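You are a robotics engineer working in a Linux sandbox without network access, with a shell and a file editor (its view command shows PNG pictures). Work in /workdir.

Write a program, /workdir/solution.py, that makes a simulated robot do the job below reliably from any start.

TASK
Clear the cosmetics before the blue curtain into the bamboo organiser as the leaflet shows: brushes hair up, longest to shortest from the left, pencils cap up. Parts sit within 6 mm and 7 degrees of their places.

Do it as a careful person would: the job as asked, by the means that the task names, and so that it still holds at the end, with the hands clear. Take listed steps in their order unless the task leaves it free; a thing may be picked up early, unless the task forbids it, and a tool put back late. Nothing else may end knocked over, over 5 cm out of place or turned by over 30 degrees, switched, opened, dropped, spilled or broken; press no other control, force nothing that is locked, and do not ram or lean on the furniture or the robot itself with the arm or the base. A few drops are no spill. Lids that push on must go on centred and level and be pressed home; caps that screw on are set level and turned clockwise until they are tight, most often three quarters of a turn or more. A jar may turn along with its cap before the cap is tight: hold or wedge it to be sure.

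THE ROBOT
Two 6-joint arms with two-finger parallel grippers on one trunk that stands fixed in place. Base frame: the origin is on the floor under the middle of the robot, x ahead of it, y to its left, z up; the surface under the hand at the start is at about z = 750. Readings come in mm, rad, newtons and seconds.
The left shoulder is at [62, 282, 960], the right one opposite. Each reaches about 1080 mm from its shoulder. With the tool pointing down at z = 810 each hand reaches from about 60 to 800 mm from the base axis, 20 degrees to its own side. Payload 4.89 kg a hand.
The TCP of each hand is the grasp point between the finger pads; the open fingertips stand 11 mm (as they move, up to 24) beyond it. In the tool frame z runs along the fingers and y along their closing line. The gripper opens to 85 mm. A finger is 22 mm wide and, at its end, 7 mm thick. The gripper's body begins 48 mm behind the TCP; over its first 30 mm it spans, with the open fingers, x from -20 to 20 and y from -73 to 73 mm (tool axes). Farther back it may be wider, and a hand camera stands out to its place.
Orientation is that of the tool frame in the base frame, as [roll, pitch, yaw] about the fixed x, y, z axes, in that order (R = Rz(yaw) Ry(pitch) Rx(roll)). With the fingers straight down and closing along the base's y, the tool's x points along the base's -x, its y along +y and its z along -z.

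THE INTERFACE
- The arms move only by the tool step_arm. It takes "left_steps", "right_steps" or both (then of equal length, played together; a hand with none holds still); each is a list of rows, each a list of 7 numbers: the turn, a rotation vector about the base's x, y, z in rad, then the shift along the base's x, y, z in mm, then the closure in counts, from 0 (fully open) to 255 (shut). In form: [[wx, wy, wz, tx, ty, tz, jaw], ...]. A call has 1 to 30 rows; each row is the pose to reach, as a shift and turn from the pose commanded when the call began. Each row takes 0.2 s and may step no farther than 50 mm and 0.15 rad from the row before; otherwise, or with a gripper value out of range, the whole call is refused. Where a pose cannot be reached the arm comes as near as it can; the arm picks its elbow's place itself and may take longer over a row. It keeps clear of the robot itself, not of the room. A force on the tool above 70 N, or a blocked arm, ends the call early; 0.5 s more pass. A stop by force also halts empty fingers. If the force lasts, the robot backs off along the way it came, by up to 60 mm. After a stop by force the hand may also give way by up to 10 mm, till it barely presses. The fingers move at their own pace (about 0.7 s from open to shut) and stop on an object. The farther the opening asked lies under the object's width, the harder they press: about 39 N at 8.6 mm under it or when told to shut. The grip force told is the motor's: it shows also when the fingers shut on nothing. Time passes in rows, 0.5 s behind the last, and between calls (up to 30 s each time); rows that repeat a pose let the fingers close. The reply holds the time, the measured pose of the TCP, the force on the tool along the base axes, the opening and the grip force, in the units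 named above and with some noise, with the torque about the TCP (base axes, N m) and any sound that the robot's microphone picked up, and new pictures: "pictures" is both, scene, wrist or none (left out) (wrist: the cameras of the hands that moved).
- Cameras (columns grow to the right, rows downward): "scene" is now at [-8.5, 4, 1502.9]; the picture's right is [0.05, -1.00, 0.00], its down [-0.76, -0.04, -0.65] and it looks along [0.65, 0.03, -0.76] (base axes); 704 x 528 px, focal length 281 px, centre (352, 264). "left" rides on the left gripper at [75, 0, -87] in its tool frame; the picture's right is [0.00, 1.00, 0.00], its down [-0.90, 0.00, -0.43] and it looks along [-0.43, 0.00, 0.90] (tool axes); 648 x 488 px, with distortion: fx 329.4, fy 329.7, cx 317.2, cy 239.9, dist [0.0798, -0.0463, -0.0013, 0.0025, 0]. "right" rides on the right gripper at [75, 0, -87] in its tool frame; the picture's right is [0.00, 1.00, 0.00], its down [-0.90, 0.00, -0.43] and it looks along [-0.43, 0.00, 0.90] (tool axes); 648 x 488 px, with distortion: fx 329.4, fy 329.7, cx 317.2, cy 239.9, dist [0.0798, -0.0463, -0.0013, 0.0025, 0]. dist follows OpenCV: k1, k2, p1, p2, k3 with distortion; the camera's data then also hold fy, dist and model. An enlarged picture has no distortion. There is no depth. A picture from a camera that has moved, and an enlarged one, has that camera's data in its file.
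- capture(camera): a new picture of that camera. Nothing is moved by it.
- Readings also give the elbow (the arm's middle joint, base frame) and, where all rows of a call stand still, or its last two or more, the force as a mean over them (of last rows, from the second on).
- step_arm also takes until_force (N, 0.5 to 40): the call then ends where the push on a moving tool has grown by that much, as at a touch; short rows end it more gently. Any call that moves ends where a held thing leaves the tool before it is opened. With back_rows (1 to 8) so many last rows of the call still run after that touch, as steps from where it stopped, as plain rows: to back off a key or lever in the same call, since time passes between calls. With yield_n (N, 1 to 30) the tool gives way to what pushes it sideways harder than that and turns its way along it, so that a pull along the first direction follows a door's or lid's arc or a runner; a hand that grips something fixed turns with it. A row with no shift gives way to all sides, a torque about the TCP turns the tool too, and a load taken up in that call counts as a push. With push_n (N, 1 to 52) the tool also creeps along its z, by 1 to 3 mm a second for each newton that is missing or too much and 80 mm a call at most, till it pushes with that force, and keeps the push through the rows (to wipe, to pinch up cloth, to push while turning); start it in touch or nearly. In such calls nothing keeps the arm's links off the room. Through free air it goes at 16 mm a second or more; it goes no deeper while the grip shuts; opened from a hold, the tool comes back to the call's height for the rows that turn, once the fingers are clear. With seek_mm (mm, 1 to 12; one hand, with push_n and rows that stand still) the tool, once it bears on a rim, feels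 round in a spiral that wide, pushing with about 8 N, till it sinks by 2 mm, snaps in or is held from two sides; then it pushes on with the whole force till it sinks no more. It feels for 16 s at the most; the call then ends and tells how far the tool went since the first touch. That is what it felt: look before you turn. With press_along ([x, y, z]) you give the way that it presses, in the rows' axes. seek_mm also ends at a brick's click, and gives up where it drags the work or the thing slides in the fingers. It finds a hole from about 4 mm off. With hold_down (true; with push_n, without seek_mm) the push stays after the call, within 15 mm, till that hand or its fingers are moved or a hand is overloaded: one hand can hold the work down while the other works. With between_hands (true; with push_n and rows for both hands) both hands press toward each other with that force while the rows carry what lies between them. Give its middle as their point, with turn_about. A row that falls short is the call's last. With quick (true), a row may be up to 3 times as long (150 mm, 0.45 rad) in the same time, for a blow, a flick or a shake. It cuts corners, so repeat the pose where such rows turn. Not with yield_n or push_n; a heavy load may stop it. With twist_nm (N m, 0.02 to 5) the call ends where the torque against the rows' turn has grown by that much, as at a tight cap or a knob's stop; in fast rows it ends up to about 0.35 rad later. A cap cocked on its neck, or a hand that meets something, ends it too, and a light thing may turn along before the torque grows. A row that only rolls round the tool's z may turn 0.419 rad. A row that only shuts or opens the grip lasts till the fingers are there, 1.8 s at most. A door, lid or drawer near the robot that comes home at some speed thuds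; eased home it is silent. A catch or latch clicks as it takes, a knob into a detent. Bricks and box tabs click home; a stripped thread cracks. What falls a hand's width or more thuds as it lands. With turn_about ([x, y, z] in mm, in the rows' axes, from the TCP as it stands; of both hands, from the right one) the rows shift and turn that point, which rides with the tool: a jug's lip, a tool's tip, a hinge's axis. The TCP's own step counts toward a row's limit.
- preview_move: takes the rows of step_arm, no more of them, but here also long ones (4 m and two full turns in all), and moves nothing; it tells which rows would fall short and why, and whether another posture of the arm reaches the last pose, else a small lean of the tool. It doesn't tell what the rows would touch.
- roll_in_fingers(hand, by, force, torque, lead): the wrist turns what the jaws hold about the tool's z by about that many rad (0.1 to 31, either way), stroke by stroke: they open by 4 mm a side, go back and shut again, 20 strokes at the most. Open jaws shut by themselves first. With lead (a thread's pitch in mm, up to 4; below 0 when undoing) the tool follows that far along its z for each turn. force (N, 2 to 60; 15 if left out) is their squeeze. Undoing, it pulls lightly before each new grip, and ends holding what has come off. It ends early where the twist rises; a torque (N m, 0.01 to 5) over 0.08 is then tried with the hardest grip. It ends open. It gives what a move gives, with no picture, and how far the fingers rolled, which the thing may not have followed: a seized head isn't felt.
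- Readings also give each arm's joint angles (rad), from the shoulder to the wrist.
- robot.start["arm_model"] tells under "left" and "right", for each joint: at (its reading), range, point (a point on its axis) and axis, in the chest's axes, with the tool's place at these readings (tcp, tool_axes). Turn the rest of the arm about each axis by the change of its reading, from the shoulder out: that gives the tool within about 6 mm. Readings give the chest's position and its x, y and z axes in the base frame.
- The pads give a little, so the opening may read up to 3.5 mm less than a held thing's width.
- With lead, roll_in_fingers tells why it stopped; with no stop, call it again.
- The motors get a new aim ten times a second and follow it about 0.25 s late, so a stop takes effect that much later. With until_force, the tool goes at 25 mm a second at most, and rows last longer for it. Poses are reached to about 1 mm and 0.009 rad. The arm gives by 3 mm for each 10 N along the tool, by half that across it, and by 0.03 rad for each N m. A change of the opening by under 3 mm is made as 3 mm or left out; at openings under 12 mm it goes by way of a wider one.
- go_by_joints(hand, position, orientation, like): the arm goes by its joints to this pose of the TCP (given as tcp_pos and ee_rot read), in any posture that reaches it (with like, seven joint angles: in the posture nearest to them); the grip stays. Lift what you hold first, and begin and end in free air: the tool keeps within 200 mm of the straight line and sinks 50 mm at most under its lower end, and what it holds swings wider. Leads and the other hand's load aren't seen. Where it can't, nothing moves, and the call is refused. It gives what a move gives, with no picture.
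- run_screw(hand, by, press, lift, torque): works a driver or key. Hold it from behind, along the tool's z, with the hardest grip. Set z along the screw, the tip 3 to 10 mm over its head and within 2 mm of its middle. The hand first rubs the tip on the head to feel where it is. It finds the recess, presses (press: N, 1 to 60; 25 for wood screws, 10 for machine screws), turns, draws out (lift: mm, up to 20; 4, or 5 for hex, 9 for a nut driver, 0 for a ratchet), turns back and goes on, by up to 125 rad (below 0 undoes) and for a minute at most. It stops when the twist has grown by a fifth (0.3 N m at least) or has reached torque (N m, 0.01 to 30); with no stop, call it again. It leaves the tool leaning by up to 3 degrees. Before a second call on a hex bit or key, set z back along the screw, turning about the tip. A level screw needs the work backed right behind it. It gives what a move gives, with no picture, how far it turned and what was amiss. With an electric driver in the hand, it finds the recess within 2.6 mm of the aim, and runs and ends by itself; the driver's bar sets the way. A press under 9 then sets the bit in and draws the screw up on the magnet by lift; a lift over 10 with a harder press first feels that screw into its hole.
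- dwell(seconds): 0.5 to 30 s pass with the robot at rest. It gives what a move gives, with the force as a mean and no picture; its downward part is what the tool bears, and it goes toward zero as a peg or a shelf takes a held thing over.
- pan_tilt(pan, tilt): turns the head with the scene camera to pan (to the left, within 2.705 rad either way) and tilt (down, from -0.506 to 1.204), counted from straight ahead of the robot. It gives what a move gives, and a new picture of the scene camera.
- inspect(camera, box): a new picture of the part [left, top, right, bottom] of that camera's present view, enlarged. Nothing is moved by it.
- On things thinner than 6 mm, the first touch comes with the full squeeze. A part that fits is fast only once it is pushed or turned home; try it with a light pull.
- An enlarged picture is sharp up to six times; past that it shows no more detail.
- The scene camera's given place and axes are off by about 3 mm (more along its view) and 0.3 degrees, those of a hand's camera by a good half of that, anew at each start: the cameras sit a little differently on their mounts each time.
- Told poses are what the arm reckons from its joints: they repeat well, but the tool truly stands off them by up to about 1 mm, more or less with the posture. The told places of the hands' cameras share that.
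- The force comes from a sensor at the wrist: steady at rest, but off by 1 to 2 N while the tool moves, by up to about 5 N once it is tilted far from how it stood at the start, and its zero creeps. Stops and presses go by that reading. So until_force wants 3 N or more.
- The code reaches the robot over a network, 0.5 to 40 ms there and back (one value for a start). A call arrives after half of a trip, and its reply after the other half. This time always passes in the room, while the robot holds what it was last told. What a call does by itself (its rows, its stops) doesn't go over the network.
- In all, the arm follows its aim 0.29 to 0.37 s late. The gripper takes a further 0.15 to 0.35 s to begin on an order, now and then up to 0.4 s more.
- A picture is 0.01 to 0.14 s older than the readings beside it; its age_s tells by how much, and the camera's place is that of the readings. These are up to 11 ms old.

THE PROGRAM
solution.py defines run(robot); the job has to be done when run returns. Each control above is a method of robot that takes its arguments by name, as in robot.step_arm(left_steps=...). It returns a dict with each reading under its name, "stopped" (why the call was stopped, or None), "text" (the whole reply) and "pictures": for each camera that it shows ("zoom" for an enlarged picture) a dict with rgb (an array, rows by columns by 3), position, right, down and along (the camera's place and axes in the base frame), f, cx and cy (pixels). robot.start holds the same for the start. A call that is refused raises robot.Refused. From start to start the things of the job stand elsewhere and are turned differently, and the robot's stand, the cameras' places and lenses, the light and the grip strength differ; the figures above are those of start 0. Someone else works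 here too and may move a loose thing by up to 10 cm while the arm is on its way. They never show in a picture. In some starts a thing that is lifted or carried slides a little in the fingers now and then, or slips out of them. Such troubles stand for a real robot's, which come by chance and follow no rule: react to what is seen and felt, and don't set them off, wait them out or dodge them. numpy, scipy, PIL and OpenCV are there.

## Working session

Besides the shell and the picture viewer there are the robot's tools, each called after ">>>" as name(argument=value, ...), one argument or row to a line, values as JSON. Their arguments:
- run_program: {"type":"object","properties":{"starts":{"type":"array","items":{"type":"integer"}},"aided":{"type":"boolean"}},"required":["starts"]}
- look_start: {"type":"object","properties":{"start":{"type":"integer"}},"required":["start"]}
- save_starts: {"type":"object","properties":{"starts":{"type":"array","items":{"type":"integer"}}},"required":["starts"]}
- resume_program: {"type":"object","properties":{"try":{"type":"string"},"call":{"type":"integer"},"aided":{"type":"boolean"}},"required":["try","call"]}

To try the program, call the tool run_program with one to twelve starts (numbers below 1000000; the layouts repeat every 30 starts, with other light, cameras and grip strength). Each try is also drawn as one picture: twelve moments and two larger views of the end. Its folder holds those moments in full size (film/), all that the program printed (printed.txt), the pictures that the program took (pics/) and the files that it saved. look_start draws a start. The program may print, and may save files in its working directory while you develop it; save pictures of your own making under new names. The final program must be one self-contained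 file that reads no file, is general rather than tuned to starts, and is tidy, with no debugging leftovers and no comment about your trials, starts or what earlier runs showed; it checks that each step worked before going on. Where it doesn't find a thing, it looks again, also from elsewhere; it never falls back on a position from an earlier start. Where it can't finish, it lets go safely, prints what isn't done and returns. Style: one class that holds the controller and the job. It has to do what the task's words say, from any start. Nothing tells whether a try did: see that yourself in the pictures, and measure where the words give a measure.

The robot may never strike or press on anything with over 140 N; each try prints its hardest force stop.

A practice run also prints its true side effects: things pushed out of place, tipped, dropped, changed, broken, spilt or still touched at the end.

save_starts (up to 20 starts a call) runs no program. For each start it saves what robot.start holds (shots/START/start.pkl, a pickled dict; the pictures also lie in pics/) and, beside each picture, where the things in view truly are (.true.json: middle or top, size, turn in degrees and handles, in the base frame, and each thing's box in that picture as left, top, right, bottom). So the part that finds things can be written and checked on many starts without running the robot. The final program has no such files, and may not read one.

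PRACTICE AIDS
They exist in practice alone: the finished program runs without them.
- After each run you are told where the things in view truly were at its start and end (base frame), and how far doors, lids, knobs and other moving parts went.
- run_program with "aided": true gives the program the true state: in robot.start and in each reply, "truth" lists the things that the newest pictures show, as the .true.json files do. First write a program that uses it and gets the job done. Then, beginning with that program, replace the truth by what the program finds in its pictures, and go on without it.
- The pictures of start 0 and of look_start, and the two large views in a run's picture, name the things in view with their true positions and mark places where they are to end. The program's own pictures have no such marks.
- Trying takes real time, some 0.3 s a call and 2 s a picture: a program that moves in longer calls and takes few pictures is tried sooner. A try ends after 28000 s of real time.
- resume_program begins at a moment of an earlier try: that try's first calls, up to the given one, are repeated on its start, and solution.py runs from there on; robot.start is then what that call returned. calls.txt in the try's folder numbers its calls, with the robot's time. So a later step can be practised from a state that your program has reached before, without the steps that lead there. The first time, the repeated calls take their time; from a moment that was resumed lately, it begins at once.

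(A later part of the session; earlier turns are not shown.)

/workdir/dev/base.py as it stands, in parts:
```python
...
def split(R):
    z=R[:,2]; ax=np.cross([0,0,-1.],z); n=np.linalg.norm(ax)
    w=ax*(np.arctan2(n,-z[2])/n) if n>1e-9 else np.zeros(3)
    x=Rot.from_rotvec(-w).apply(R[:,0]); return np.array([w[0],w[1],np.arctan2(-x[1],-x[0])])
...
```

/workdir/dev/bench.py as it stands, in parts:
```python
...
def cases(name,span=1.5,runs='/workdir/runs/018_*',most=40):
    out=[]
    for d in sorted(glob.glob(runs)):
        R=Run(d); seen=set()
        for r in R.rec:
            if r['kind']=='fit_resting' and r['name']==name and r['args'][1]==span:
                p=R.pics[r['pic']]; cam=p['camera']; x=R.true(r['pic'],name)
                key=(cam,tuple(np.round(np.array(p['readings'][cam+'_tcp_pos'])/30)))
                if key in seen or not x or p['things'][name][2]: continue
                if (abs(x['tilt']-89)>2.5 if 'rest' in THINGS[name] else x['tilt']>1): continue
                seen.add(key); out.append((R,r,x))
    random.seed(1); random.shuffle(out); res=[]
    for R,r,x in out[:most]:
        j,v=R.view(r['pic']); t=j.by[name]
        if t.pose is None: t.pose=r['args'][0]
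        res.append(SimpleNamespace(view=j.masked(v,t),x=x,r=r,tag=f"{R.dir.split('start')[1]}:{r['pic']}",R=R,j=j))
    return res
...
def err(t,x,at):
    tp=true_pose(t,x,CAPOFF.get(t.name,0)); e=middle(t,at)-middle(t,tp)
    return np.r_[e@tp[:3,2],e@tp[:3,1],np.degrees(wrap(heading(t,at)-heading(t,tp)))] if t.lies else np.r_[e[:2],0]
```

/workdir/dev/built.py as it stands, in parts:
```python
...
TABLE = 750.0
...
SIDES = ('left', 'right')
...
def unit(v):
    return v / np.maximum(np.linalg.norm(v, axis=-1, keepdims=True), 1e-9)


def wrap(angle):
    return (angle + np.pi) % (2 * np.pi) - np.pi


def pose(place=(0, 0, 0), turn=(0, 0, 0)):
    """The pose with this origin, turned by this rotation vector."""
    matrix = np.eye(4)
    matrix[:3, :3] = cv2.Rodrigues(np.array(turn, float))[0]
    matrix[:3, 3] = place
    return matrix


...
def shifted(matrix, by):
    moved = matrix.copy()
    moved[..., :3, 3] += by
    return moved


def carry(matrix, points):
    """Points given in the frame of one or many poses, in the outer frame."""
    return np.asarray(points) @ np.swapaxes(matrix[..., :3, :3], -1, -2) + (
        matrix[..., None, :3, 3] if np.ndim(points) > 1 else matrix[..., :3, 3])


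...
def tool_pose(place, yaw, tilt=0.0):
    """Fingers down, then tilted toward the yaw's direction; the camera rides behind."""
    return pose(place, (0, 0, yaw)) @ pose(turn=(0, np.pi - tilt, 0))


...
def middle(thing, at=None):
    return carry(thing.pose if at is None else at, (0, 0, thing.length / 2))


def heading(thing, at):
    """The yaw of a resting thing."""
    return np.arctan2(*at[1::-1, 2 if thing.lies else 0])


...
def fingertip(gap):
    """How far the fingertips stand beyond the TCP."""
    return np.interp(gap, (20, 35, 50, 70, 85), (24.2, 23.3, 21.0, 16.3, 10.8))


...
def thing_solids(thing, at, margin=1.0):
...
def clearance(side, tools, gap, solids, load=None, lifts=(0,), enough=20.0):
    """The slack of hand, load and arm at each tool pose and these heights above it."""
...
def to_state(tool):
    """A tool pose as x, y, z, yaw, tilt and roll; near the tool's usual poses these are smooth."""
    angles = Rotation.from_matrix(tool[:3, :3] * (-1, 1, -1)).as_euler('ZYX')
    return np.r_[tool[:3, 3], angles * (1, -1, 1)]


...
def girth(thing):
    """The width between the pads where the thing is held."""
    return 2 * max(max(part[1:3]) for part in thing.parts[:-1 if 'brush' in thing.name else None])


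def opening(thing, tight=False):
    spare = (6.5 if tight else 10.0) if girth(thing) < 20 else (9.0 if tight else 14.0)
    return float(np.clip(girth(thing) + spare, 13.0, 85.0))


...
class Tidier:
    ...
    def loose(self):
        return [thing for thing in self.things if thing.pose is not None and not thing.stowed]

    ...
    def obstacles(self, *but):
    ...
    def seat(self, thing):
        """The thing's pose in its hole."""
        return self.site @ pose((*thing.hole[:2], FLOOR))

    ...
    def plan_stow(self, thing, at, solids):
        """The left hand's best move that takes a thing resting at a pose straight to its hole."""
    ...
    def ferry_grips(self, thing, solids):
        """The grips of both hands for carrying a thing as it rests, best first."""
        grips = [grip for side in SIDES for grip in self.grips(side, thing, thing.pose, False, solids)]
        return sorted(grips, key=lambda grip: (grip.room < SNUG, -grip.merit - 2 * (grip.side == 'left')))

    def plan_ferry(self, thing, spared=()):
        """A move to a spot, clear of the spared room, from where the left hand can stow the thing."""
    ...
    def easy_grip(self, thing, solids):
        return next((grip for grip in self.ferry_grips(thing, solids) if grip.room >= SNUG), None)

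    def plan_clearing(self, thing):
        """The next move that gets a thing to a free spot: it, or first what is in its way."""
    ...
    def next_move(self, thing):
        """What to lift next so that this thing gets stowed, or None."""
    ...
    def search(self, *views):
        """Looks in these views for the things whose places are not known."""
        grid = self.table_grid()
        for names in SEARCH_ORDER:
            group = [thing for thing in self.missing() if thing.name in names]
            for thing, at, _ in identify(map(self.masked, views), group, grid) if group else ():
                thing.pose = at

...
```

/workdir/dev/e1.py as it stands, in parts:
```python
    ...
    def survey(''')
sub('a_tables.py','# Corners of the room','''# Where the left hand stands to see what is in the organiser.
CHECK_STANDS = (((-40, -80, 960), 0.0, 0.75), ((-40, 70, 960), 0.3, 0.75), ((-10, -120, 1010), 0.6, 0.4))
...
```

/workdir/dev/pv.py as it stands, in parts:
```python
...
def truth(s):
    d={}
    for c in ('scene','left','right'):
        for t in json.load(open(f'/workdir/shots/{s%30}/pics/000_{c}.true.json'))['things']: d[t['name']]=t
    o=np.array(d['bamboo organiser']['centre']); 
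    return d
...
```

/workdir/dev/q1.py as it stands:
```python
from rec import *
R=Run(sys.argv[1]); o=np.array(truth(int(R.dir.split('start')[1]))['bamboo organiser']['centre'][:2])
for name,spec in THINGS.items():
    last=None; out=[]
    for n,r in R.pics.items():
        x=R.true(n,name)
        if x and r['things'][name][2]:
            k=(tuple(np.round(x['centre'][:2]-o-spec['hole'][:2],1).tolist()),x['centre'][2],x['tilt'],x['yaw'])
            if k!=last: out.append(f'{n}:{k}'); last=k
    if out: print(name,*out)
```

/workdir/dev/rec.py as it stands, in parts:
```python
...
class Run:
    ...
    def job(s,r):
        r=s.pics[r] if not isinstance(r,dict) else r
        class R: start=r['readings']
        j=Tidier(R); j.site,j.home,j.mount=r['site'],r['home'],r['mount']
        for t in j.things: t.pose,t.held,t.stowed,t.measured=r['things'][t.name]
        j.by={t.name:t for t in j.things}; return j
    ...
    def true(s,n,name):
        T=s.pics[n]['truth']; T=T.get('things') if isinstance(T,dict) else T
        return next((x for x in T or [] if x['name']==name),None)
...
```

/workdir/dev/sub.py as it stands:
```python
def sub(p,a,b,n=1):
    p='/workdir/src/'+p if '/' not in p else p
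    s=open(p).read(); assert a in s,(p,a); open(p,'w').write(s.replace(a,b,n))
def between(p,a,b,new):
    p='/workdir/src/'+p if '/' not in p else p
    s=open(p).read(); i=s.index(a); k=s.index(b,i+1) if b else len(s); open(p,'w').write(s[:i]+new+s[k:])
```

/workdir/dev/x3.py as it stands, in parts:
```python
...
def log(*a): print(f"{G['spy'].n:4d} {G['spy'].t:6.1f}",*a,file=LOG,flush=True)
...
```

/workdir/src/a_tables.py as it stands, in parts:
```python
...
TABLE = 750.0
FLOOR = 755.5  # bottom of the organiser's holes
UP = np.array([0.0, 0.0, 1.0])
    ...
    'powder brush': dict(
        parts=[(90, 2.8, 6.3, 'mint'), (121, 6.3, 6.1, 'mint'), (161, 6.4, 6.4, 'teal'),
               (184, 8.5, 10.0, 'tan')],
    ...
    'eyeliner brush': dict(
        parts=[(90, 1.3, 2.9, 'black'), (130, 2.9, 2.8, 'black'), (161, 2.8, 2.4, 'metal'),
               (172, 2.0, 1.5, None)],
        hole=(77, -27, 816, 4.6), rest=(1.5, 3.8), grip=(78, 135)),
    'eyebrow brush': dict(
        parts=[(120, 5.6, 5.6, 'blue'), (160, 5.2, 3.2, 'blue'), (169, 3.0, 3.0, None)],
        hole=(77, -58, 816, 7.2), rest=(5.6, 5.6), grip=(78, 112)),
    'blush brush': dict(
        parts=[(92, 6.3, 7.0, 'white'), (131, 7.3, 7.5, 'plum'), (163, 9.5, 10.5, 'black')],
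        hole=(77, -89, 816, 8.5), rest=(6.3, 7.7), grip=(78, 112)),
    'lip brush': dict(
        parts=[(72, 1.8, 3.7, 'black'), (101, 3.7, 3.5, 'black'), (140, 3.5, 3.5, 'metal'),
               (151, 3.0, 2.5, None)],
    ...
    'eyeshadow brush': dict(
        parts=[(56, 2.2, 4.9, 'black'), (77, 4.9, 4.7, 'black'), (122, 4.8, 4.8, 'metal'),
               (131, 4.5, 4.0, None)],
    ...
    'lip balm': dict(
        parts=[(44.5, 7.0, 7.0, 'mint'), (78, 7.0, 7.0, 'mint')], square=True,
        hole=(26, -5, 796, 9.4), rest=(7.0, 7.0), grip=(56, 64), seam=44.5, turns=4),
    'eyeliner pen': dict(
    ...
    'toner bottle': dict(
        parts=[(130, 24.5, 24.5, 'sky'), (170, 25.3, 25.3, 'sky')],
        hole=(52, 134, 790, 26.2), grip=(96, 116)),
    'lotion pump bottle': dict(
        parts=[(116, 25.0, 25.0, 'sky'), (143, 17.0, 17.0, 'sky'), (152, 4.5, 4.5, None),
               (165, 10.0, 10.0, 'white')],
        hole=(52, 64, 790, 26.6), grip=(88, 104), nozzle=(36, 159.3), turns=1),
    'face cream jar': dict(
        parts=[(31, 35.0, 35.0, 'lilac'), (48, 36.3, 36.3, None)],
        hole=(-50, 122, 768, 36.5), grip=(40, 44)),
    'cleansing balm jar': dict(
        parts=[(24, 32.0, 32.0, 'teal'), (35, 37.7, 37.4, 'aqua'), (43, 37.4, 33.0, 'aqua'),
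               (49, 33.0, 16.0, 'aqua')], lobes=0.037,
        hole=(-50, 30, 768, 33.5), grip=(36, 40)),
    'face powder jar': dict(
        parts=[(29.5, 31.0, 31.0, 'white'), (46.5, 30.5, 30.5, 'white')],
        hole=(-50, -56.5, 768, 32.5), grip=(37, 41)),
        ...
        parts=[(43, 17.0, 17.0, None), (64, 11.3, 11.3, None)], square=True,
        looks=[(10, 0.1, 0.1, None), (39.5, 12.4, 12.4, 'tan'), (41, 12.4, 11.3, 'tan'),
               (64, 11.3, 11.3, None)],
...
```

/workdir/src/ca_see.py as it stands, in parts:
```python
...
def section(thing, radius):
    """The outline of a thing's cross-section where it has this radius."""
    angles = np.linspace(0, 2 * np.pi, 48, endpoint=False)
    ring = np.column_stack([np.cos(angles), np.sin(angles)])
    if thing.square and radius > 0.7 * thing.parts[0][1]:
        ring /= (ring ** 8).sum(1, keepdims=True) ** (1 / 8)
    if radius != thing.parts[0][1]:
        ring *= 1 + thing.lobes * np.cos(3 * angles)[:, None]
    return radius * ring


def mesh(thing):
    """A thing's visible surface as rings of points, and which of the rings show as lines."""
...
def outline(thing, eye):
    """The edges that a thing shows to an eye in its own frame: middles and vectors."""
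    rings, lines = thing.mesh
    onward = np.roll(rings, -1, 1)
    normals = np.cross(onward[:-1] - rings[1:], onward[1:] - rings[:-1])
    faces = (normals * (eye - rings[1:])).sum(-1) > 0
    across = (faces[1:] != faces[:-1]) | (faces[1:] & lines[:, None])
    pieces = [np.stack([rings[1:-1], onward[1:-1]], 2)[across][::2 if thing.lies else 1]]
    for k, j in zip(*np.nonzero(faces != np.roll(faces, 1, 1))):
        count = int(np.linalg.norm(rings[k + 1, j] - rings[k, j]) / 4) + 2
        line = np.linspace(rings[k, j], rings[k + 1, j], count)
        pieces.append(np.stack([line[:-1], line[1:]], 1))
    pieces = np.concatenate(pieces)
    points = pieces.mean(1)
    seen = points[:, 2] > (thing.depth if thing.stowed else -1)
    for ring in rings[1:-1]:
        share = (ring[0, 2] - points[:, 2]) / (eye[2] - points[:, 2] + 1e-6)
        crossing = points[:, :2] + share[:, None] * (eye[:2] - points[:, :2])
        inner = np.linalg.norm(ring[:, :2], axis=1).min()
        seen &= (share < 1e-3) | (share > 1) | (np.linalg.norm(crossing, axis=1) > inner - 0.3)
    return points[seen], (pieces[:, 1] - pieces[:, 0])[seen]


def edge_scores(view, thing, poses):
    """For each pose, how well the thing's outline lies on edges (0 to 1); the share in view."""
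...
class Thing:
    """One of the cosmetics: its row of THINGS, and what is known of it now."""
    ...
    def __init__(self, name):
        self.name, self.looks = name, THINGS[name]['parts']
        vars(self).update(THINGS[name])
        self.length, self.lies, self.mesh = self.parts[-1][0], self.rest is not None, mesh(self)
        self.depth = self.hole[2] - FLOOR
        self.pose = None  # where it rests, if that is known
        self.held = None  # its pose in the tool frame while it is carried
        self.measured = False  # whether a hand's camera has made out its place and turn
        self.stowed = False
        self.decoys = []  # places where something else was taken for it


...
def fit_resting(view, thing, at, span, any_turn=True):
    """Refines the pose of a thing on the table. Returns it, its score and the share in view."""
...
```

```bash
cd /workdir && cp -r src /tmp/src_018 && python3 - <<'EOF'
import sys; sys.path.append('dev')
from sub import *
sub('ca_see.py',"""    seen = points[:, 2] > (thing.depth if thing.stowed else -1)
""","""    seen = (points[:, 2] > (thing.depth if thing.stowed else -1)) & (points[:, 2] < thing.firm + 0.1)
""")
sub('ca_see.py',"""        self.depth = self.hole[2] - FLOOR
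""","""        self.firm = self.looks[-2 if 'brush' in name else -1][0]  # where a brush's hair begins
        self.depth = self.hole[2] - FLOOR
""")
sub('a_tables.py',"""        parts=[(116, 25.0, 25.0, 'sky'), (143, 17.0, 17.0, 'sky'), (152, 4.5, 4.5, None),
               (165, 10.0, 10.0, 'white')],""","""        parts=[(113, 25.0, 25.0, 'sky'), (119, 25.0, 22.5, 'sky'), (123, 22.5, 17.0, 'sky'),
               (143, 17.0, 17.0, 'sky'), (154, 4.5, 4.5, None), (165.5, 10.0, 10.0, 'white')],""")
sub('a_tables.py',"""        parts=[(24, 32.0, 32.0, 'teal'), (35, 37.7, 37.4, 'aqua'), (43, 37.4, 33.0, 'aqua'),
               (49, 33.0, 16.0, 'aqua')], lobes=0.037,""","""        parts=[(28, 32.0, 32.0, 'teal'), (39, 37.0, 36.7, 'aqua'), (47, 36.7, 32.5, 'aqua'),
               (53, 32.5, 16.0, 'aqua')], lobes=0.037,""")
EOF
cat > dev/tune.py <<'EOF'
from bench import *
def local(view,t,at):
    c=middle(t,at)
    if t.lies:
        a=unit(at[:3,2]*(1,1,0)); b=np.cross(UP,a); d=[x*a+y*b for x in (-1,-.5,0,.5,1) for y in (-.15,0,.15)]
    else: d=[(x,y,0) for x in (-.6,-.3,0,.3,.6) for y in (-.6,-.3,0,.3,.6)]
    P=np.array([shifted(at,e) for e in d]); s=edge_scores(view,t,P)[0]; return s.max(),P[s.argmax()]
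def setp(t,L):
    t.looks=[tuple(p) for p in L]; t.parts=[(t.parts[0][0],L[0][1] if t.lobes else t.parts[0][1],*t.parts[0][2:])]+list(t.parts[1:]); t.mesh=mesh(t); t.firm=t.looks[-2 if 'brush' in t.name else -1][0]
for name in sys.argv[1:]:
    t=Thing(name); C=cases(name,most=24)
    for c in C: c.at,c.s,c.share=fit_resting(c.view,t,c.r['out'][0],2.5,False)
    C=[c for c in C if c.share>.55]
    L=[list(p) for p in t.looks]
    groups=[]
    for i,p in enumerate(L):
        if 'brush' in name and i==len(L)-1: continue
        groups.append([(i,0)])
        g=[(i,1)]
        if i and L[i-1][2]==p[1]: groups[-2]+=g
        else: groups.append(g)
        if p[1]==p[2]: (groups[-2] if i and L[i-1][2]==p[1] else groups[-1]).append((i,2)); groups.append(groups.pop(-2)) if i and L[i-1][2]==p[1] else None
        else: groups.append([(i,2)])
    def total(update=False):
        S=0
        for c in C:
            s,at=local(c.view,t,c.at); S+=s
            if update: c.at=at
        return S/len(C)
    best=total(True); print(name,len(C),'%.3f'%best,L)
    for step in (1,1,.5,.5,.25):
        for g in groups:
            d=step*(1 if g[0][1]==0 or not t.lies else .4)
            for sg in (1,-1):
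                moved=False
                for _ in range(3):
                    M=[list(p) for p in L]
                    for i,k in g: M[i][k]=round(M[i][k]+sg*d,2)
                    setp(t,M); s=total()
                    if s>best+.0008: best=s; L=M; moved=True
                    else: break
                setp(t,L)
                if moved: break
        best=total(True)
    E=np.array([err(t,c.x,c.at) for c in C])
    print('   -> %.3f'%best,[tuple(p) for p in L],'err med',np.median(E,0),'mad',1.5*np.median(np.abs(E-np.median(E,0)),0),flush=True)
EOF
export OMP_NUM_THREADS=1 OPENBLAS_NUM_THREADS=1; python3 -c "import sys; sys.path.append('dev'); import lib"; (timeout 560 python3 dev/tune.py 'lotion pump bottle' 'toner bottle' 'powder brush' 'blush brush' 'eyeliner brush' > /tmp/t1.txt 2>&1 &  sleep 2; timeout 560 python3 dev/tune.py 'cleansing balm jar' 'face cream jar' 'face powder jar' 'eyebrow brush' 'lip brush' > /tmp/t2.txt 2>&1; wait); cat /tmp/t1.txt /tmp/t2.txt
```

```text
lotion pump bottle 23 0.574 [[113, 25.0, 25.0, 'sky'], [119, 25.0, 22.5, 'sky'], [123, 22.5, 17.0, 'sky'], [143, 17.0, 17.0, 'sky'], [154, 4.5, 4.5, None], [165.5, 10.0, 10.0, 'white']]
   -> 0.649 [(114, 25.0, 25.0, 'sky'), (118, 25.0, 22.5, 'sky'), (125, 22.5, 17.0, 'sky'), (143, 17.0, 17.0, 'sky'), (154.25, 0.0, 0.0, None), (165.0, 10.0, 10.0, 'white')] err med [-0.7   0.53  0.  ] mad [0.74 0.53 0.  ]
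toner bottle 19 0.597 [[130, 24.5, 24.5, 'sky'], [170, 25.3, 25.3, 'sky']]
   -> 0.618 [(130, 24.75, 24.75, 'sky'), (171.25, 25.3, 25.3, 'sky')] err med [-0.57  0.17  0.  ] mad [1.21 0.95 0.  ]
powder brush 24 0.728 [[90, 2.8, 6.3, 'mint'], [121, 6.3, 6.1, 'mint'], [161, 6.4, 6.4, 'teal'], [184, 8.5, 10.0, 'tan']]
   -> 0.783 [(88.5, 2.8, 6.7, 'mint'), (120.5, 6.7, 6.1, 'mint'), (158, 5.6, 5.6, 'teal'), (184, 8.5, 10.0, 'tan')] err med [ 0.9  -0.4   0.06] mad [0.77 0.57 0.21]
blush brush 24 0.692 [[92, 6.3, 7.0, 'white'], [131, 7.3, 7.5, 'plum'], [163, 9.5, 10.5, 'black']]
   -> 0.765 [(89.5, 6.5, 7.2, 'white'), (126.5, 6.5, 7.5, 'plum'), (163, 9.5, 10.5, 'black')] err med [1.82 0.04 0.17] mad [0.65 0.64 0.42]
eyeliner brush 24 0.648 [[90, 1.3, 2.9, 'black'], [130, 2.9, 2.8, 'black'], [161, 2.8, 2.4, 'metal'], [172, 2.0, 1.5, None]]
   -> 0.663 [(90, 1.3, 2.8, 'black'), (129.5, 2.8, 2.7, 'black'), (161, 2.7, 2.0, 'metal'), (172, 2.0, 1.5, None)] err med [ 1.95 -0.24 -4.79] mad [0.66 0.71 0.12]
cleansing balm jar 24 0.607 [[28, 32.0, 32.0, 'teal'], [39, 37.0, 36.7, 'aqua'], [47, 36.7, 32.5, 'aqua'], [53, 32.5, 16.0, 'aqua']]
   -> 0.708 [(27.75, 30.5, 30.5, 'teal'), (42.5, 37.0, 36.7, 'aqua'), (47, 36.7, 33.5, 'aqua'), (53, 33.5, 16.0, 'aqua')] err med [-0.23  0.33  0.  ] mad [1.   0.48 0.  ]
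face cream jar 24 0.677 [[31, 35.0, 35.0, 'lilac'], [48, 36.3, 36.3, None]]
   -> 0.687 [(31, 35.0, 35.0, 'lilac'), (49, 36.3, 36.3, None)] err med [ 0.24 -0.66  0.  ] mad [0.49 0.71 0.  ]
face powder jar 24 0.555 [[29.5, 31.0, 31.0, 'white'], [46.5, 30.5, 30.5, 'white']]
   -> 0.646 [(29.5, 30.5, 30.5, 'white'), (46.5, 30.5, 30.5, 'white')] err med [-0.34 -0.33  0.  ] mad [0.76 0.39 0.  ]
eyebrow brush 24 0.811 [[120, 5.6, 5.6, 'blue'], [160, 5.2, 3.2, 'blue'], [169, 3.0, 3.0, None]]
   -> 0.824 [(119, 5.8, 5.8, 'blue'), (159, 5.2, 3.2, 'blue'), (169, 3.0, 3.0, None)] err med [ -0.05  -0.21 -89.85] mad [0.51 0.41 0.79]
lip brush 24 0.665 [[72, 1.8, 3.7, 'black'], [101, 3.7, 3.5, 'black'], [140, 3.5, 3.5, 'metal'], [151, 3.0, 2.5, None]]
   -> 0.702 [(71, 1.7, 3.3, 'black'), (100.5, 3.3, 3.2, 'black'), (139, 3.2, 3.2, 'metal'), (151, 3.0, 2.5, None)] err med [ 0.34 -0.02 -0.13] mad [1.07 0.63 0.33]
```

```bash
cd /workdir && python3 dev/q1.py /workdir/runs/018_start5 | cut -c1-70; python3 - <<'EOF'
import sys; sys.path.append('dev')
from sub import *
f='a_tables.py'
sub(f,"""[(90, 2.8, 6.3, 'mint'), (121, 6.3, 6.1, 'mint'), (161, 6.4, 6.4, 'teal'),""","""[(89, 2.8, 6.6, 'mint'), (120.5, 6.6, 6.1, 'mint'), (158.5, 5.8, 5.8, 'teal'),""")
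sub(f,"""[(90, 1.3, 2.9, 'black'), (130, 2.9, 2.8, 'black'), (161, 2.8, 2.4, 'metal'),
               (172, 2.0, 1.5, None)]""","""[(90, 1.3, 2.8, 'black'), (131, 2.8, 2.7, 'black'), (162.5, 2.7, 2.1, 'metal'),
               (173, 2.0, 1.5, None)]""")
sub(f,"[(120, 5.6, 5.6, 'blue'), (160, 5.2, 3.2, 'blue')","[(119.5, 5.7, 5.7, 'blue'), (159.5, 5.2, 3.2, 'blue')")
sub(f,"[(92, 6.3, 7.0, 'white'), (131, 7.3, 7.5, 'plum'), (163, 9.5, 10.5, 'black')]","[(90, 6.4, 7.1, 'white'), (127, 6.7, 7.5, 'plum'), (162, 9.5, 10.5, 'black')]")
sub(f,"[(72, 1.8, 3.7, 'black'), (101, 3.7, 3.5, 'black'), (140, 3.5, 3.5, 'metal'),","[(71, 1.7, 3.5, 'black'), (100.5, 3.5, 3.3, 'black'), (139.5, 3.3, 3.3, 'metal'),")
sub(f,"[(130, 24.5, 24.5, 'sky'), (170, 25.3, 25.3, 'sky')]","[(130, 24.7, 24.7, 'sky'), (171, 25.3, 25.3, 'sky')]")
sub(f,"(113, 25.0, 25.0, 'sky'), (119, 25.0, 22.5, 'sky'), (123, 22.5, 17.0, 'sky')","(114, 25.0, 25.0, 'sky'), (119, 25.0, 22.5, 'sky'), (124.5, 22.5, 17.0, 'sky')")
sub(f,"(165.5, 10.0","(165, 10.0")
sub(f,"(48, 36.3, 36.3, None)","(49, 36.3, 36.3, None)")
sub(f,"""[(28, 32.0, 32.0, 'teal'), (39, 37.0, 36.7, 'aqua'), (47, 36.7, 32.5, 'aqua'),
               (53, 32.5, 16.0, 'aqua')]""","""[(28, 30.7, 32.0, 'teal'), (42, 37.0, 36.7, 'aqua'), (47, 36.7, 33.5, 'aqua'),
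               (53, 33.5, 16.0, 'aqua')]""")
sub(f,"[(29.5, 31.0, 31.0, 'white'), (46.5, 30.5, 30.5, 'white')]","[(46.5, 30.6, 30.6, 'white')]")
sub('ca_see.py',"if radius != thing.parts[0][1]:","if radius > thing.parts[0][2]:")
sub('../dev/tune.py' if 0 else '/workdir/dev/tune.py',"(t.parts[0][0],L[0][1] if t.lobes else t.parts[0][1],*t.parts[0][2:])","tuple(L[0]) if t.lobes else t.parts[0]")
sub('/workdir/dev/bench.py',"""x=R.true(r['pic'],name)
""","""x=R.true(r['pic'],name) or (dict(centre=middle(Thing(name),r['out'][0]),yaw=0,tilt=89) if 'shadow' in name else None)
""")
EOF
export OMP_NUM_THREADS=1 OPENBLAS_NUM_THREADS=1; python3 -c "import sys; sys.path.append('dev'); import lib"; (timeout 560 python3 dev/tune.py 'lip balm' 'eyeliner pen' 'eyebrow pencil' 'lip liner'  > /tmp/t1.txt 2>&1 &  sleep 2; timeout 560 python3 dev/tune.py 'cleansing balm jar' 'eyeshadow brush' 'foundation bottle' > /tmp/t2.txt 2>&1; wait); cat /tmp/t1.txt /tmp/t2.txt
```

```text
powder brush 95:((-6.0, -1.0), 847.0, 4, -180.0) 114:((-6.0, -1.0), 84
eyeliner brush 122:((4.0, 1.0), 842.0, 3, -150.0)
eyebrow brush 171:((-1.0, -1.0), 841.0, 0, 179.0)
blush brush 208:((0.0, -1.0), 837.0, 0, -150.0)
lip brush 246:((3.0, 1.0), 831.0, 2, 179.0) 847:((3.0, 1.0), 831.0, 2,
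eyeshadow brush 430:((-2.0, 1.0), 821.0, 3, 179.0)
lip balm 313:((0.0, 0.0), 792.0, 0, -180.0)
eyeliner pen 333:((0.0, 1.0), 806.0, 0, -179.0)
eyebrow pencil 368:((0.0, 0.0), 795.0, 0, -179.0)
lip liner 387:((0.0, 1.0), 798.0, 0, -78.0)
toner bottle 421:((0.0, -1.0), 833.0, 0, -33.0)
face cream jar 573:((-1.0, -1.0), 776.0, 0, -10.0)
face powder jar 932:((0.0, 0.5), 775.0, 0, 108.0)
foundation bottle 948:((-1.0, -0.5), 783.0, 0, -90.0)
lip balm 24 0.786 [[44.5, 7.0, 7.0, 'mint'], [78, 7.0, 7.0, 'mint']]
   -> 0.829 [(43.5, 6.8, 6.8, 'mint'), (76.5, 6.8, 6.8, 'mint')] err med [-0.25  0.26  4.25] mad [1.05 0.36 0.7 ]
eyeliner pen 24 0.650 [[104, 4.2, 4.2, 'black']]
   -> 0.690 [(103.5, 4.0, 4.0, 'black')] err med [0.81 0.25 3.4 ] mad [0.93 0.65 0.3 ]
eyebrow pencil 24 0.541 [[82, 4.7, 4.7, 'plum']]
   -> 0.541 [(82, 4.7, 4.7, 'plum')] err med [ 0.08 -0.04  2.79] mad [0.62 0.82 0.47]
lip liner 24 0.611 [[89, 4.2, 4.2, 'metal']]
   -> 0.685 [(88.25, 3.0, 3.0, 'metal')] err med [-0.14  0.41  1.13] mad [0.79 0.59 0.31]
cleansing balm jar 24 0.686 [[28, 30.7, 32.0, 'teal'], [42, 37.0, 36.7, 'aqua'], [47, 36.7, 33.5, 'aqua'], [53, 33.5, 16.0, 'aqua']]
   -> 0.720 [(28, 30.7, 30.75, 'teal'), (42, 37.0, 36.95, 'aqua'), (47, 36.95, 33.5, 'aqua'), (53, 33.5, 16.0, 'aqua')] err med [-0.25  0.26  0.  ] mad [0.83 0.55 0.  ]
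eyeshadow brush 24 0.673 [[56, 2.2, 4.9, 'black'], [77, 4.9, 4.7, 'black'], [122, 4.8, 4.8, 'metal'], [131, 4.5, 4.0, None]]
   -> 0.715 [(59, 2.2, 4.7, 'black'), (76.5, 4.7, 4.1, 'black'), (119.75, 4.6, 4.6, 'metal'), (131, 4.5, 4.0, None)] err med [  -0.28   -0.62 -112.68] mad [0.24 0.35 5.31]
foundation bottle 23 0.635 [[10, 0.1, 0.1, None], [39.5, 12.4, 12.4, 'tan'], [41, 12.4, 11.3, 'tan'], [64, 11.3, 11.3, None]]
   -> 0.683 [(11, 0.1, 0.1, None), (34.5, 12.4, 12.4, 'tan'), (42.5, 12.4, 11.3, 'tan'), (64, 11.3, 11.3, None)] err med [-0.67  0.17  0.  ] mad [1.01 0.57 0.  ]
```

```bash
cd /workdir && python3 - <<'EOF'
import glob,re,collections
res=collections.defaultdict(list)
for d in sorted(glob.glob('runs/018_*')):
    name=None; first=False
    for l in open(d+'/log.txt'):
        m=re.search(r'GRASP (.*) True',l)
        if m: name=m[1]; first=True; dz=0
        m=re.search(r'fit_held .* d \[(.*?)\]',l)
        if m and first: dz=float(m[1].split()[2])
        m=re.search(r'feel \((1.0|4.0), [47].0\) True left to go \[(.*?)\] F \[(.*?)\]',l)
        if m and first:
            h=float(m[2].split()[2]); res[name].append((d.split('start')[1],l.split()[0],'rim' if m[1]=='1.0' else 'mid',round(h-dz+(-4 if m[1]=='1.0' else 3),1))); first=False
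        if 'feel (0.8, 3.0)' in l and first:
            h=float(re.search(r'go \[(.*?)\]',l)[1].split()[2]); res[name].append(round(h-5-dz,1)); first=False
import numpy as np
for k,v in res.items():
    a=np.array([x for x in v if not isinstance(x,tuple)]+[x[3] for x in v if isinstance(x,tuple) and x[2]=='mid' and x[3]<6]); print(k,len(v),'floor',np.percentile(a,[0,50,100]).round(1),[x for x in v if isinstance(x,tuple) and (x[2]=='rim' or x[3]>=6)][:14])
EOF
```

```text
powder brush 19 floor [-1.2  0.4  2.4] [('9', '80', 'rim', -3.8)]
eyeliner brush 18 floor [0.8 2.1 3.2] [('1', '173', 'mid', 61.9), ('27', '147', 'rim', 2.8), ('28', '485', 'mid', 59.5)]
eyebrow brush 13 floor [-0.3  0.4  1.7] []
blush brush 23 floor [-1.2  2.1  3. ] []
lip brush 12 floor [-1.6 -0.2  0.8] []
eyeshadow brush 12 floor [-1.3 -0.6  1.2] []
lip balm 12 floor [ 0.1  1.  11.9] []
eyeliner pen 12 floor [0.3 1.6 2.3] []
lip liner 12 floor [-0.7  0.6  6. ] []
toner bottle 7 floor [0.2 1.4 2.3] []
face cream jar 93 floor [0.4 2.2 3.6] [('1', '2303', 'rim', 9.6), ('13', '668', 'rim', -3.1)]
cleansing balm jar 200 floor [-0.6  1.4  3. ] [('3', '1825', 'rim', -6.1)]
face powder jar 15 floor [ 0.2  1.1 12.5] []
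foundation bottle 13 floor [0.1 0.9 1.8] [('19', '1231', 'rim', -0.9)]
eyebrow pencil 11 floor [0.4 1.4 2.9] []
lotion pump bottle 1 floor [1.6 1.6 1.6] []
```

```bash
cd /workdir && python3 - <<'EOF'
import sys; sys.path.append('dev')
from sub import *
f='a_tables.py'
sub(f,"(28, 30.7, 32.0, 'teal'), (42, 37.0, 36.7, 'aqua'), (47, 36.7, 33.5, 'aqua')","(28, 30.7, 30.7, 'teal'), (42, 37.0, 36.9, 'aqua'), (47, 36.9, 33.5, 'aqua')")
sub(f,"[(44.5, 7.0, 7.0, 'mint'), (78, 7.0, 7.0, 'mint')]","[(44, 6.9, 6.9, 'mint'), (77, 6.9, 6.9, 'mint')]")
sub(f,"seam=44.5","seam=44")
sub(f,"[(56, 2.2, 4.9, 'black'), (77, 4.9, 4.7, 'black'), (122, 4.8, 4.8, 'metal'),","[(58, 2.2, 4.8, 'black'), (76.5, 4.8, 4.4, 'black'), (120.5, 4.7, 4.7, 'metal'),")
sub(f,"[(10, 0.1, 0.1, None), (39.5, 12.4, 12.4, 'tan'), (41, 12.4, 11.3, 'tan'),","[(10.5, 0.1, 0.1, None), (35.5, 12.4, 12.4, 'tan'), (42, 12.4, 11.3, 'tan'),")
sub(f,"FLOOR = 755.5","FLOOR = 756.0")
EOF
cat dev/k2.py; cat > dev/h7.py <<'EOF'
from rec import *
R=Run('/workdir/runs/'+sys.argv[1]); n=int(sys.argv[2])
r=[r for r in R.rec if r['kind']=='plan' and r['n']==n][-1]; j=R.job(r); t=j.by[r['name']]
print(t.name,middle(t)-j.site[:3,3],np.degrees(heading(t,t.pose)))
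for o in j.loose(): print('  ',o.name,middle(o)-j.site[:3,3],np.degrees(heading(o,o.pose)).round())
sh=lambda m: m and (m.thing.name,m.grip.side,round(m.grip.room,1),round(m.room,1),round(m.merit,1),to_state(m.grip.tool)*[1,1,1,57,57,57],None if m.spot is None else (middle(m.thing,m.spot)-j.site[:3,3],np.degrees(heading(m.thing,m.spot))))
print('direct',sh(j.plan_stow(t,t.pose,j.obstacles(t))))
print('ferry',sh(j.plan_ferry(t)))
g=j.easy_grip(t,j.obstacles(t)); print('easy',g and (g.side,g.room))
print('clearing',sh(j.plan_clearing(t)))
print('next',sh(j.next_move(t)))
fixed=j.obstacles(*j.loose()); filled=fixed+thing_solids(t,j.seat(t),2.)
for o in j.loose():
    g=j.easy_grip(o,filled); h=j.ferry_grips(o,fixed); print(o.name,g and g.room,h and max(x.room for x in h))
EOF
python3 dev/h7.py 018_start3 340;  python3 dev/h7.py 018_start0 358
```

```text
from lib import *
import time
import pickle
FAILS=[]
_r=Tidier.route
def route(s,side,a,b,sol,load=None,gap=None):
    g=s.readings[side+'_grip_width']
    o=_r(s,side,a,b,sol,(g,gap or g),load); FAILS.append((o is None,side,a,b,sol,load,gap or g)); return o
Tidier.route=route
def setup(s):
    T,o=true_things(s)
    class R: start={'left_grip_width':85.,'right_grip_width':85.}
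    j=Tidier(R); j.home=pose(o); j.site=pose(o)
    for t in j.things:
        t.pose=T[t.name].pose if t.name in T else resting_pose(t,o[0]+88,o[1]-274,np.radians(-21))
    return j,o
def simulate(j,o,V=False):
    log=[]; t0=time.time(); worst=0; n=0
    home={h:tool_pose(PARKED[h],0) for h in SIDES}; cur=dict(home)
    for t in j.things:
        for k in range(9):
            t1=time.time(); m=j.next_move(t); worst=max(worst,time.time()-t1)
            if not m: log.append(f'!!{t.name}'); t.pose=j.seat(t); t.stowed=True; break
            th,g,spot=m[:3]; held=np.linalg.inv(g.tool)@th.pose; sol=j.obstacles(th); load=placed_balls(held[None],thing_balls(th))[0]
            tag=''; oth=OTHER[g.side]; n+=1
            if cur[oth] is not home[oth]:
                if j.route(oth,cur[oth],home[oth],j.obstacles()) is None: tag+='(NOPARK)'
                cur[oth]=home[oth]
            ab=shifted(g.tool,look_height(th)*UP)
            if j.route(g.side,cur[g.side],ab,j.obstacles(),gap=85 if clearance(g.side,ab,85,j.obstacles())[0]>3 else g.gap) is None: tag+='(NOWAY)'
            j.readings[g.side+'_grip_width']=girth(th)
            if spot is None:
                end,room=j.seating(th,held,sol); goal=shifted(end,(th.depth+14)*UP)
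            else: end=spot@np.linalg.inv(held); goal=shifted(end,20*UP)
            r=j.route(g.side,g.tool,goal,sol,load)
            if r is None: tag+='(NOCARRY)'
            nm=''.join(w[:4] for w in th.name.split()[:2]); j.readings[g.side+'_grip_width']=opening(th,True)
            cur[g.side]=shifted(end,60*UP) if spot is not None else end@pose((0,0,-35-(girth(th)/2 if th.length>70 else 15)))
            if spot is None:
                if V or tag or g.room<2: log.append(f'{nm}:{g.room:.0f}{tag}'+(f'[{to_state(g.tool)[3]:.1f},{to_state(g.tool)[4]:.1f}>{to_state(end)[3]:.1f} z{r[1][2] if r else 0:.0f}]' if V else ''))
                th.pose=end@held; th.stowed=True; break
            if V or tag or g.room<2 or th is not t: log.append(f'{"*" if th is not t else ""}{nm}~{g.side[0]}{g.room:.0f}{tag}'+(f'{(middle(th,spot)-o)[:2].round()}' if V else ''))
            th.pose=spot
        else: log.append('LOOP'); t.pose=j.seat(t); t.stowed=True
    return f'{time.time()-t0:.0f}s/{worst:.0f} n{n} '+' '.join(log)
def one(s):
    j,o=setup(s); FAILS.clear(); r=f'{s} {o[:2]} '+simulate(j,o,len(sys.argv)>1); pickle.dump((o,FAILS),open(f'/workdir/dev/routes/{s}.pkl','wb')); return r
if __name__=='__main__':
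    from multiprocessing import Pool
    for r in Pool(2).imap(one,[int(a) for a in sys.argv[1:]] or range(30)): print(r,flush=True)
lip balm [  48.79 -332.38  757.16] 10.484031796144833
   eyebrow brush [  96.72 -349.16  755.76] 5.0
   lip balm [  48.79 -332.38  757.16] 10.0
   eyeliner pen [ -48.63 -472.87  754.36] 159.0
   eyebrow pencil [  78.6  -204.51  754.86] 151.0
   lip liner [ -30.15 -319.83  754.36] 60.0
   toner bottle [ 179.39 -794.29  835.66] 0.0
   lotion pump bottle [ 179.28 -706.54  832.66] -1.0
   face cream jar [ 144.73 -438.2   774.66] 0.0
   cleansing balm jar [ 146.7  -513.14  776.66] 20.0
   face powder jar [ -25.7  -757.81  773.41] 0.0
   foundation bottle [ 140.23 -385.29  782.16] 7.0
direct None
ferry None
easy None
clearing ('lip liner', 'left', np.float64(8.0), np.float64(6.0), np.float64(11.9), array([624.95, 103.1 , 774.9 ,  59.69,  -0.  ,   0.  ]), (array([ -30.15, -319.83,  754.36]), np.float64(59.99999999999999)))
next ('lip liner', 'left', np.float64(8.0), np.float64(6.0), np.float64(11.9), array([624.95, 103.1 , 774.9 ,  59.69,  -0.  ,   0.  ]), (array([ -30.15, -319.83,  754.36]), np.float64(59.99999999999999)))
eyebrow brush 8.0 8.0
lip balm 8.0 8.0
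eyeliner pen 8.0 8.0
eyebrow pencil 7.1320507456158175 8.0
lip liner 8.0 8.0
toner bottle 8.0 8.0
lotion pump bottle 8.0 8.0
face cream jar 8.0 8.0
cleansing balm jar 8.0 8.0
face powder jar 8.0 8.0
foundation bottle 8.0 8.0
lip liner [ -32.1  -377.21  754.61] -0.4829072667707107
   eyebrow pencil [  70.47 -198.36  755.11] 158.0
   lip liner [ -32.1  -377.21  754.61] -0.0
   toner bottle [ -45.52 -762.24  835.91] 0.0
   lotion pump bottle [ 160.02 -781.77  832.91] -171.0
   face cream jar [ 134.55 -434.95  774.91] 0.0
   cleansing balm jar [ 136.7  -510.12  776.91] 20.0
   face powder jar [ 114.23 -581.06  773.66] 0.0
   foundation bottle [ -49.73 -319.85  782.41] 30.0
direct ('lip liner', 'left', np.float64(8.0), np.float64(8.0), np.float64(6.0), array([556.7 , -12.75, 777.21,  -0.48, -28.5 ,  -0.  ]), None)
ferry ('lip liner', 'left', np.float64(8.0), np.float64(5.8), np.float64(10.7), array([546.38, -12.67, 774.9 ,  -0.48,   0.  ,   0.  ]), (array([  -9.73, -369.85,  754.61]), np.float64(29.999999999999996)))
easy ('left', np.float64(8.0))
clearing ('lip liner', 'left', np.float64(8.0), np.float64(5.8), np.float64(10.7), array([546.38, -12.67, 774.9 ,  -0.48,   0.  ,   0.  ]), (array([  -9.73, -369.85,  754.61]), np.float64(29.999999999999996)))
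next ('lip liner', 'left', np.float64(8.0), np.float64(8.0), np.float64(6.0), array([556.7 , -12.75, 777.21,  -0.48, -28.5 ,  -0.  ]), None)
eyebrow pencil None []
lip liner 8.0 8.0
toner bottle 8.0 8.0
lotion pump bottle 8.0 8.0
face cream jar 8.0 8.0
cleansing balm jar 8.0 8.0
face powder jar 8.0 8.0
foundation bottle 8.0 8.0
```

```bash
cd /workdir && cat > dev/h8.py <<'EOF'
from rec import *
R=Run('/workdir/runs/018_start0')
for n in (62,358):
    r=[r for r in R.rec if r['kind']=='plan' and r['n']==n][0]; j=R.job(r); t=j.by['eyebrow pencil']; at=t.pose
    sol=j.obstacles(*j.loose()); way=heading(t,at); res=[]
    for side in SIDES:
      for s,yaw,tilt,roll in itertools.product((3,6,9,14,20),(way,way+np.pi),(-.6,-.45,-.3,-.15,0,.15,.3,.45,.6),(-.2,-.15,-.08,0,.08,.15,.2)):
        point=carry(at,(0,0,s)); corner=11*abs(np.sin(tilt))+15*abs(roll); depth=min(16,(point[2]-TABLE-.7-corner)/np.cos(tilt))
        tool=tool_pose(point,yaw,tilt)@pose(turn=(roll,0,0))@pose((0,0,depth-fingertip(girth(t))))
        c=clearance(side,tool,opening(t,True),sol[1:],lifts=(0,9,25,50,70),enough=8.)[0]
        res.append((round(c,1),side,s,round(wrap(yaw),2),tilt,roll,round(depth,1)))
    res.sort(reverse=True); print(n,middle(t)-j.site[:3,3],np.degrees(way)); 
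    for f in (lambda r:True,lambda r:r[5]==0,lambda r:r[6]>1.5, lambda r:r[2]>=9 and abs(r[5]) in(0,.15)): print([tuple(map(lambda x:x if isinstance(x,str) else float(x),r)) for r in res if f(r)][:5])
print(truth(0)['eyebrow pencil'],truth(0)['bamboo organiser'])
EOF
python3 dev/h8.py; python3 dev/h7.py 018_start9 $(grep "PLAN toner bottle -> None" runs/018_start9/log.txt | head -1 | awk '{print $1}') 2>&1 | head -20; python3 dev/seq.py runs/018_start9 | cut -c600-1100
```

```text
62 [  70.21 -198.56  755.01] 157.9384700687486
[(8.0, 'right', 9.0, -0.39, -0.15, -0.2, -0.7), (8.0, 'right', 6.0, -0.39, -0.15, -0.15, 0.1), (8.0, 'right', 6.0, -0.39, -0.15, -0.2, -0.7), (8.0, 'right', 3.0, -0.39, -0.15, -0.08, 1.2), (8.0, 'right', 3.0, -0.39, -0.15, -0.15, 0.1)]
[(4.9, 'right', 3.0, -0.39, -0.15, 0.0, 2.4), (4.2, 'right', 6.0, -0.39, -0.15, 0.0, 2.4), (1.2, 'right', 9.0, -0.39, -0.15, 0.0, 2.4), (-2.2, 'right', 3.0, -0.39, 0.0, 0.0, 4.0), (-2.2, 'left', 3.0, -0.39, 0.0, 0.0, 4.0)]
[(4.9, 'right', 3.0, -0.39, -0.15, 0.0, 2.4), (4.2, 'right', 6.0, -0.39, -0.15, 0.0, 2.4), (2.9, 'right', 3.0, -0.39, 0.0, -0.15, 1.8), (2.9, 'left', 3.0, -0.39, 0.0, -0.15, 1.8), (1.2, 'right', 9.0, -0.39, -0.15, 0.0, 2.4)]
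[(7.2, 'right', 9.0, -0.39, -0.15, -0.15, 0.1), (7.2, 'left', 9.0, -0.39, -0.15, -0.15, 0.1), (3.7, 'right', 14.0, -0.39, -0.15, -0.15, 0.1), (3.7, 'left', 14.0, -0.39, -0.15, -0.15, 0.1), (2.8, 'right', 9.0, -0.39, -0.15, 0.15, 0.1)]
358 [  70.47 -198.36  755.11] 157.9384700687486
[(8.0, 'right', 9.0, -0.39, -0.15, -0.2, -0.7), (8.0, 'right', 6.0, -0.39, -0.15, -0.15, 0.1), (8.0, 'right', 6.0, -0.39, -0.15, -0.2, -0.7), (8.0, 'right', 3.0, -0.39, -0.15, -0.08, 1.2), (8.0, 'right', 3.0, -0.39, -0.15, -0.15, 0.1)]
[(4.9, 'right', 3.0, -0.39, -0.15, 0.0, 2.4), (4.2, 'right', 6.0, -0.39, -0.15, 0.0, 2.4), (1.2, 'right', 9.0, -0.39, -0.15, 0.0, 2.4), (-2.2, 'right', 3.0, -0.39, 0.0, 0.0, 4.0), (-2.2, 'left', 3.0, -0.39, 0.0, 0.0, 4.0)]
[(4.9, 'right', 3.0, -0.39, -0.15, 0.0, 2.4), (4.2, 'right', 6.0, -0.39, -0.15, 0.0, 2.4), (2.9, 'right', 3.0, -0.39, 0.0, -0.15, 1.8), (2.9, 'left', 3.0, -0.39, 0.0, -0.15, 1.8), (1.2, 'right', 9.0, -0.39, -0.15, 0.0, 2.4)]
[(7.2, 'right', 9.0, -0.39, -0.15, -0.15, 0.1), (7.2, 'left', 9.0, -0.39, -0.15, -0.15, 0.1), (3.7, 'right', 14.0, -0.39, -0.15, -0.15, 0.1), (3.7, 'left', 14.0, -0.39, -0.15, -0.15, 0.1), (2.8, 'right', 9.0, -0.39, -0.15, 0.15, 0.1)]
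{'name': 'eyebrow pencil', 'centre': [634.0, 165.0, 755.0], 'size': [10.0, 10.0, 78.0], 'yaw': 65.0, 'tilt': 90, 'foot_top_z': [750.0, 760.0]} {'name': 'bamboo organiser', 'centre': [562.0, 365.0, 783.0], 'size': [340.0, 200.0, 66.0], 'yaw': -90.0, 'tilt': 0, 'foot_top_z': [750.0, 816.0]}
lotion pump bottle [ 170.1  -703.45  832.43] -0.5080231489770847
   toner bottle [ 181.26 -829.32  835.43] 0.0
   lotion pump bottle [ 170.1  -703.45  832.43] -1.0
   face cream jar [ 111.84 -470.58  774.43] 0.0
   cleansing balm jar [   8.85 -754.48  776.43] 62.0
   face powder jar [ 114.33 -581.39  773.18] 0.0
   foundation bottle [ 147.91 -388.11  781.93] 13.0
direct ('lotion pump bottle', 'left', np.float64(6.2), np.float64(6.2), np.float64(6.0), array([ 826.33, -238.36,  840.99,    0.  ,   59.85,    0.  ]), None)
ferry ('lotion pump bottle', 'left', np.float64(6.2), np.float64(3.9), np.float64(10.9), array([ 826.33, -238.36,  840.99,    0.  ,   59.85,    0.  ]), (array([ -29.3 , -320.04,  832.43]), np.float64(0.0)))
easy ('left', np.float64(6.232337651085338))
clearing ('lotion pump bottle', 'left', np.float64(6.2), np.float64(3.9), np.float64(10.9), array([ 826.33, -238.36,  840.99,    0.  ,   59.85,    0.  ]), (array([ -29.3 , -320.04,  832.43]), np.float64(0.0)))
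next ('lotion pump bottle', 'left', np.float64(6.2), np.float64(6.2), np.float64(6.0), array([ 826.33, -238.36,  840.99,    0.  ,   59.85,    0.  ]), None)
toner bottle None []
lotion pump bottle 8.0 8.0
face cream jar 8.0 8.0
cleansing balm jar 8.0 8.0
face powder jar 8.0 8.0
foundation bottle 8.0 8.0
904:blm !G 910:blm !G 916:blm !I LOSE-blm surv 964:blm !G 970:blm !G 973:pwj SLIP !I SLIP LOSE-pwj surv surv surv surv surv surv surv surv surv surv surv 1117:fnd !I meas surv 1166:fnd chec ton:NOPLAN 1188:lot !G 1196:lot !G 1206:lot !G 1216:lot !G 1226:lot !G 1236:lot !G 1246:lot !G 1256:lot !G 1266:lot !G 1276:lot !G 1286:lot !G 1296:lot !G 1301:blm !G 1307:blm !G 1313:blm !G 1319:blm !G 1325:blm !I LOSE-blm surv 1376:blm !G 1382:blm !G 1388:blm !G 1394:blm !G 1400:blm !G 1406:blm !G 1412:blm !
```

```bash
cd /workdir && grep -n "PLAN toner" runs/018_start9/log.txt | cut -c1-200 | head -3; cat > dev/h9.py <<'EOF'
from rec import *
R=Run('/workdir/runs/018_start9')
r=[r for r in R.rec if r['kind']=='plan' and r['name']=='toner bottle'][0]; j=R.job(r); t=j.by['toner bottle']; at=t.pose
print(middle(t)-j.home[:3,3],truth(9)['toner bottle'],truth(9)['bamboo organiser']['centre'])
sol=j.obstacles(*j.loose()); res=[]
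for side in SIDES:
    for s,yaw,tilt in itertools.product((96,116,125),np.arange(-1.5,1.5,.05),(.8,.9,1.05,1.25)):
        tool=tool_pose(carry(at,(0,0,s)),yaw,tilt)@pose((0,0,-6))
        c=clearance(side,tool,opening(t,True),sol[1:],lifts=(0,9,25,50,100),enough=8.)[0]
        own=clearance(side,tool,opening(t,True),sol[:1]+thing_solids(t,at,-1.),lifts=(1,25,50,75),enough=8.)[0]
        res.append((round(float(c),1),round(float(own),1),side,s,round(float(yaw),2),tilt))
res.sort(reverse=True); print(res[:30])
EOF
python3 dev/h9.py
```

```text
464: 515  860.3 PLAN toner bottle -> None 1.1s
974:1188 1910.9 PLAN toner bottle -> None 0.3s
[ 180.56 -829.28  835.5 ] {'name': 'toner bottle', 'centre': [838.0, -359.0, 827.0], 'size': [49.0, 49.0, 154.0], 'yaw': -92.0, 'tilt': 0, 'foot_top_z': [750.0, 904.0], 'box': [128, 283, 198, 343]} [662.0, 465.0, 783.0]
[(0.8, 4.8, 'right', 125, -0.6, 1.25), (0.8, 4.8, 'right', 116, -0.6, 1.25), (0.8, 4.8, 'right', 96, -0.6, 1.25), (0.7, 4.8, 'right', 125, -0.65, 1.25), (0.7, 4.8, 'right', 116, -0.65, 1.25), (0.7, 4.8, 'right', 96, -0.65, 1.25), (0.3, 4.8, 'right', 125, -0.6, 1.05), (0.3, 4.8, 'right', 116, -0.6, 1.05), (0.3, 4.8, 'right', 96, -0.6, 1.05), (0.1, 4.8, 'right', 125, -0.65, 1.05), (0.1, 4.8, 'right', 116, -0.65, 1.05), (0.1, 4.8, 'right', 96, -0.65, 1.05), (0.0, 4.8, 'right', 125, -0.55, 1.25), (0.0, 4.8, 'right', 116, -0.55, 1.25), (0.0, 4.8, 'right', 96, -0.55, 1.25), (-0.0, 2.5, 'right', 125, -0.6, 0.9), (-0.0, 2.5, 'right', 125, -0.65, 0.9), (-0.0, 2.5, 'right', 116, -0.6, 0.9), (-0.0, 2.5, 'right', 116, -0.65, 0.9), (-0.0, 2.5, 'right', 96, -0.6, 0.9), (-0.0, 2.5, 'right', 96, -0.65, 0.9), (0.0, -1.1, 'right', 125, -0.65, 0.8), (0.0, -1.1, 'right', 116, -0.65, 0.8), (0.0, -1.1, 'right', 96, -0.65, 0.8), (-0.2, 4.8, 'right',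 125, -0.7, 1.25), (-0.2, 4.8, 'right', 116, -0.7, 1.25), (-0.2, 4.8, 'right', 96, -0.7, 1.25), (-0.5, 4.8, 'right', 125, -0.55, 1.05), (-0.5, 4.8, 'right', 116, -0.55, 1.05), (-0.5, 4.8, 'right', 96, -0.55, 1.05)]
```

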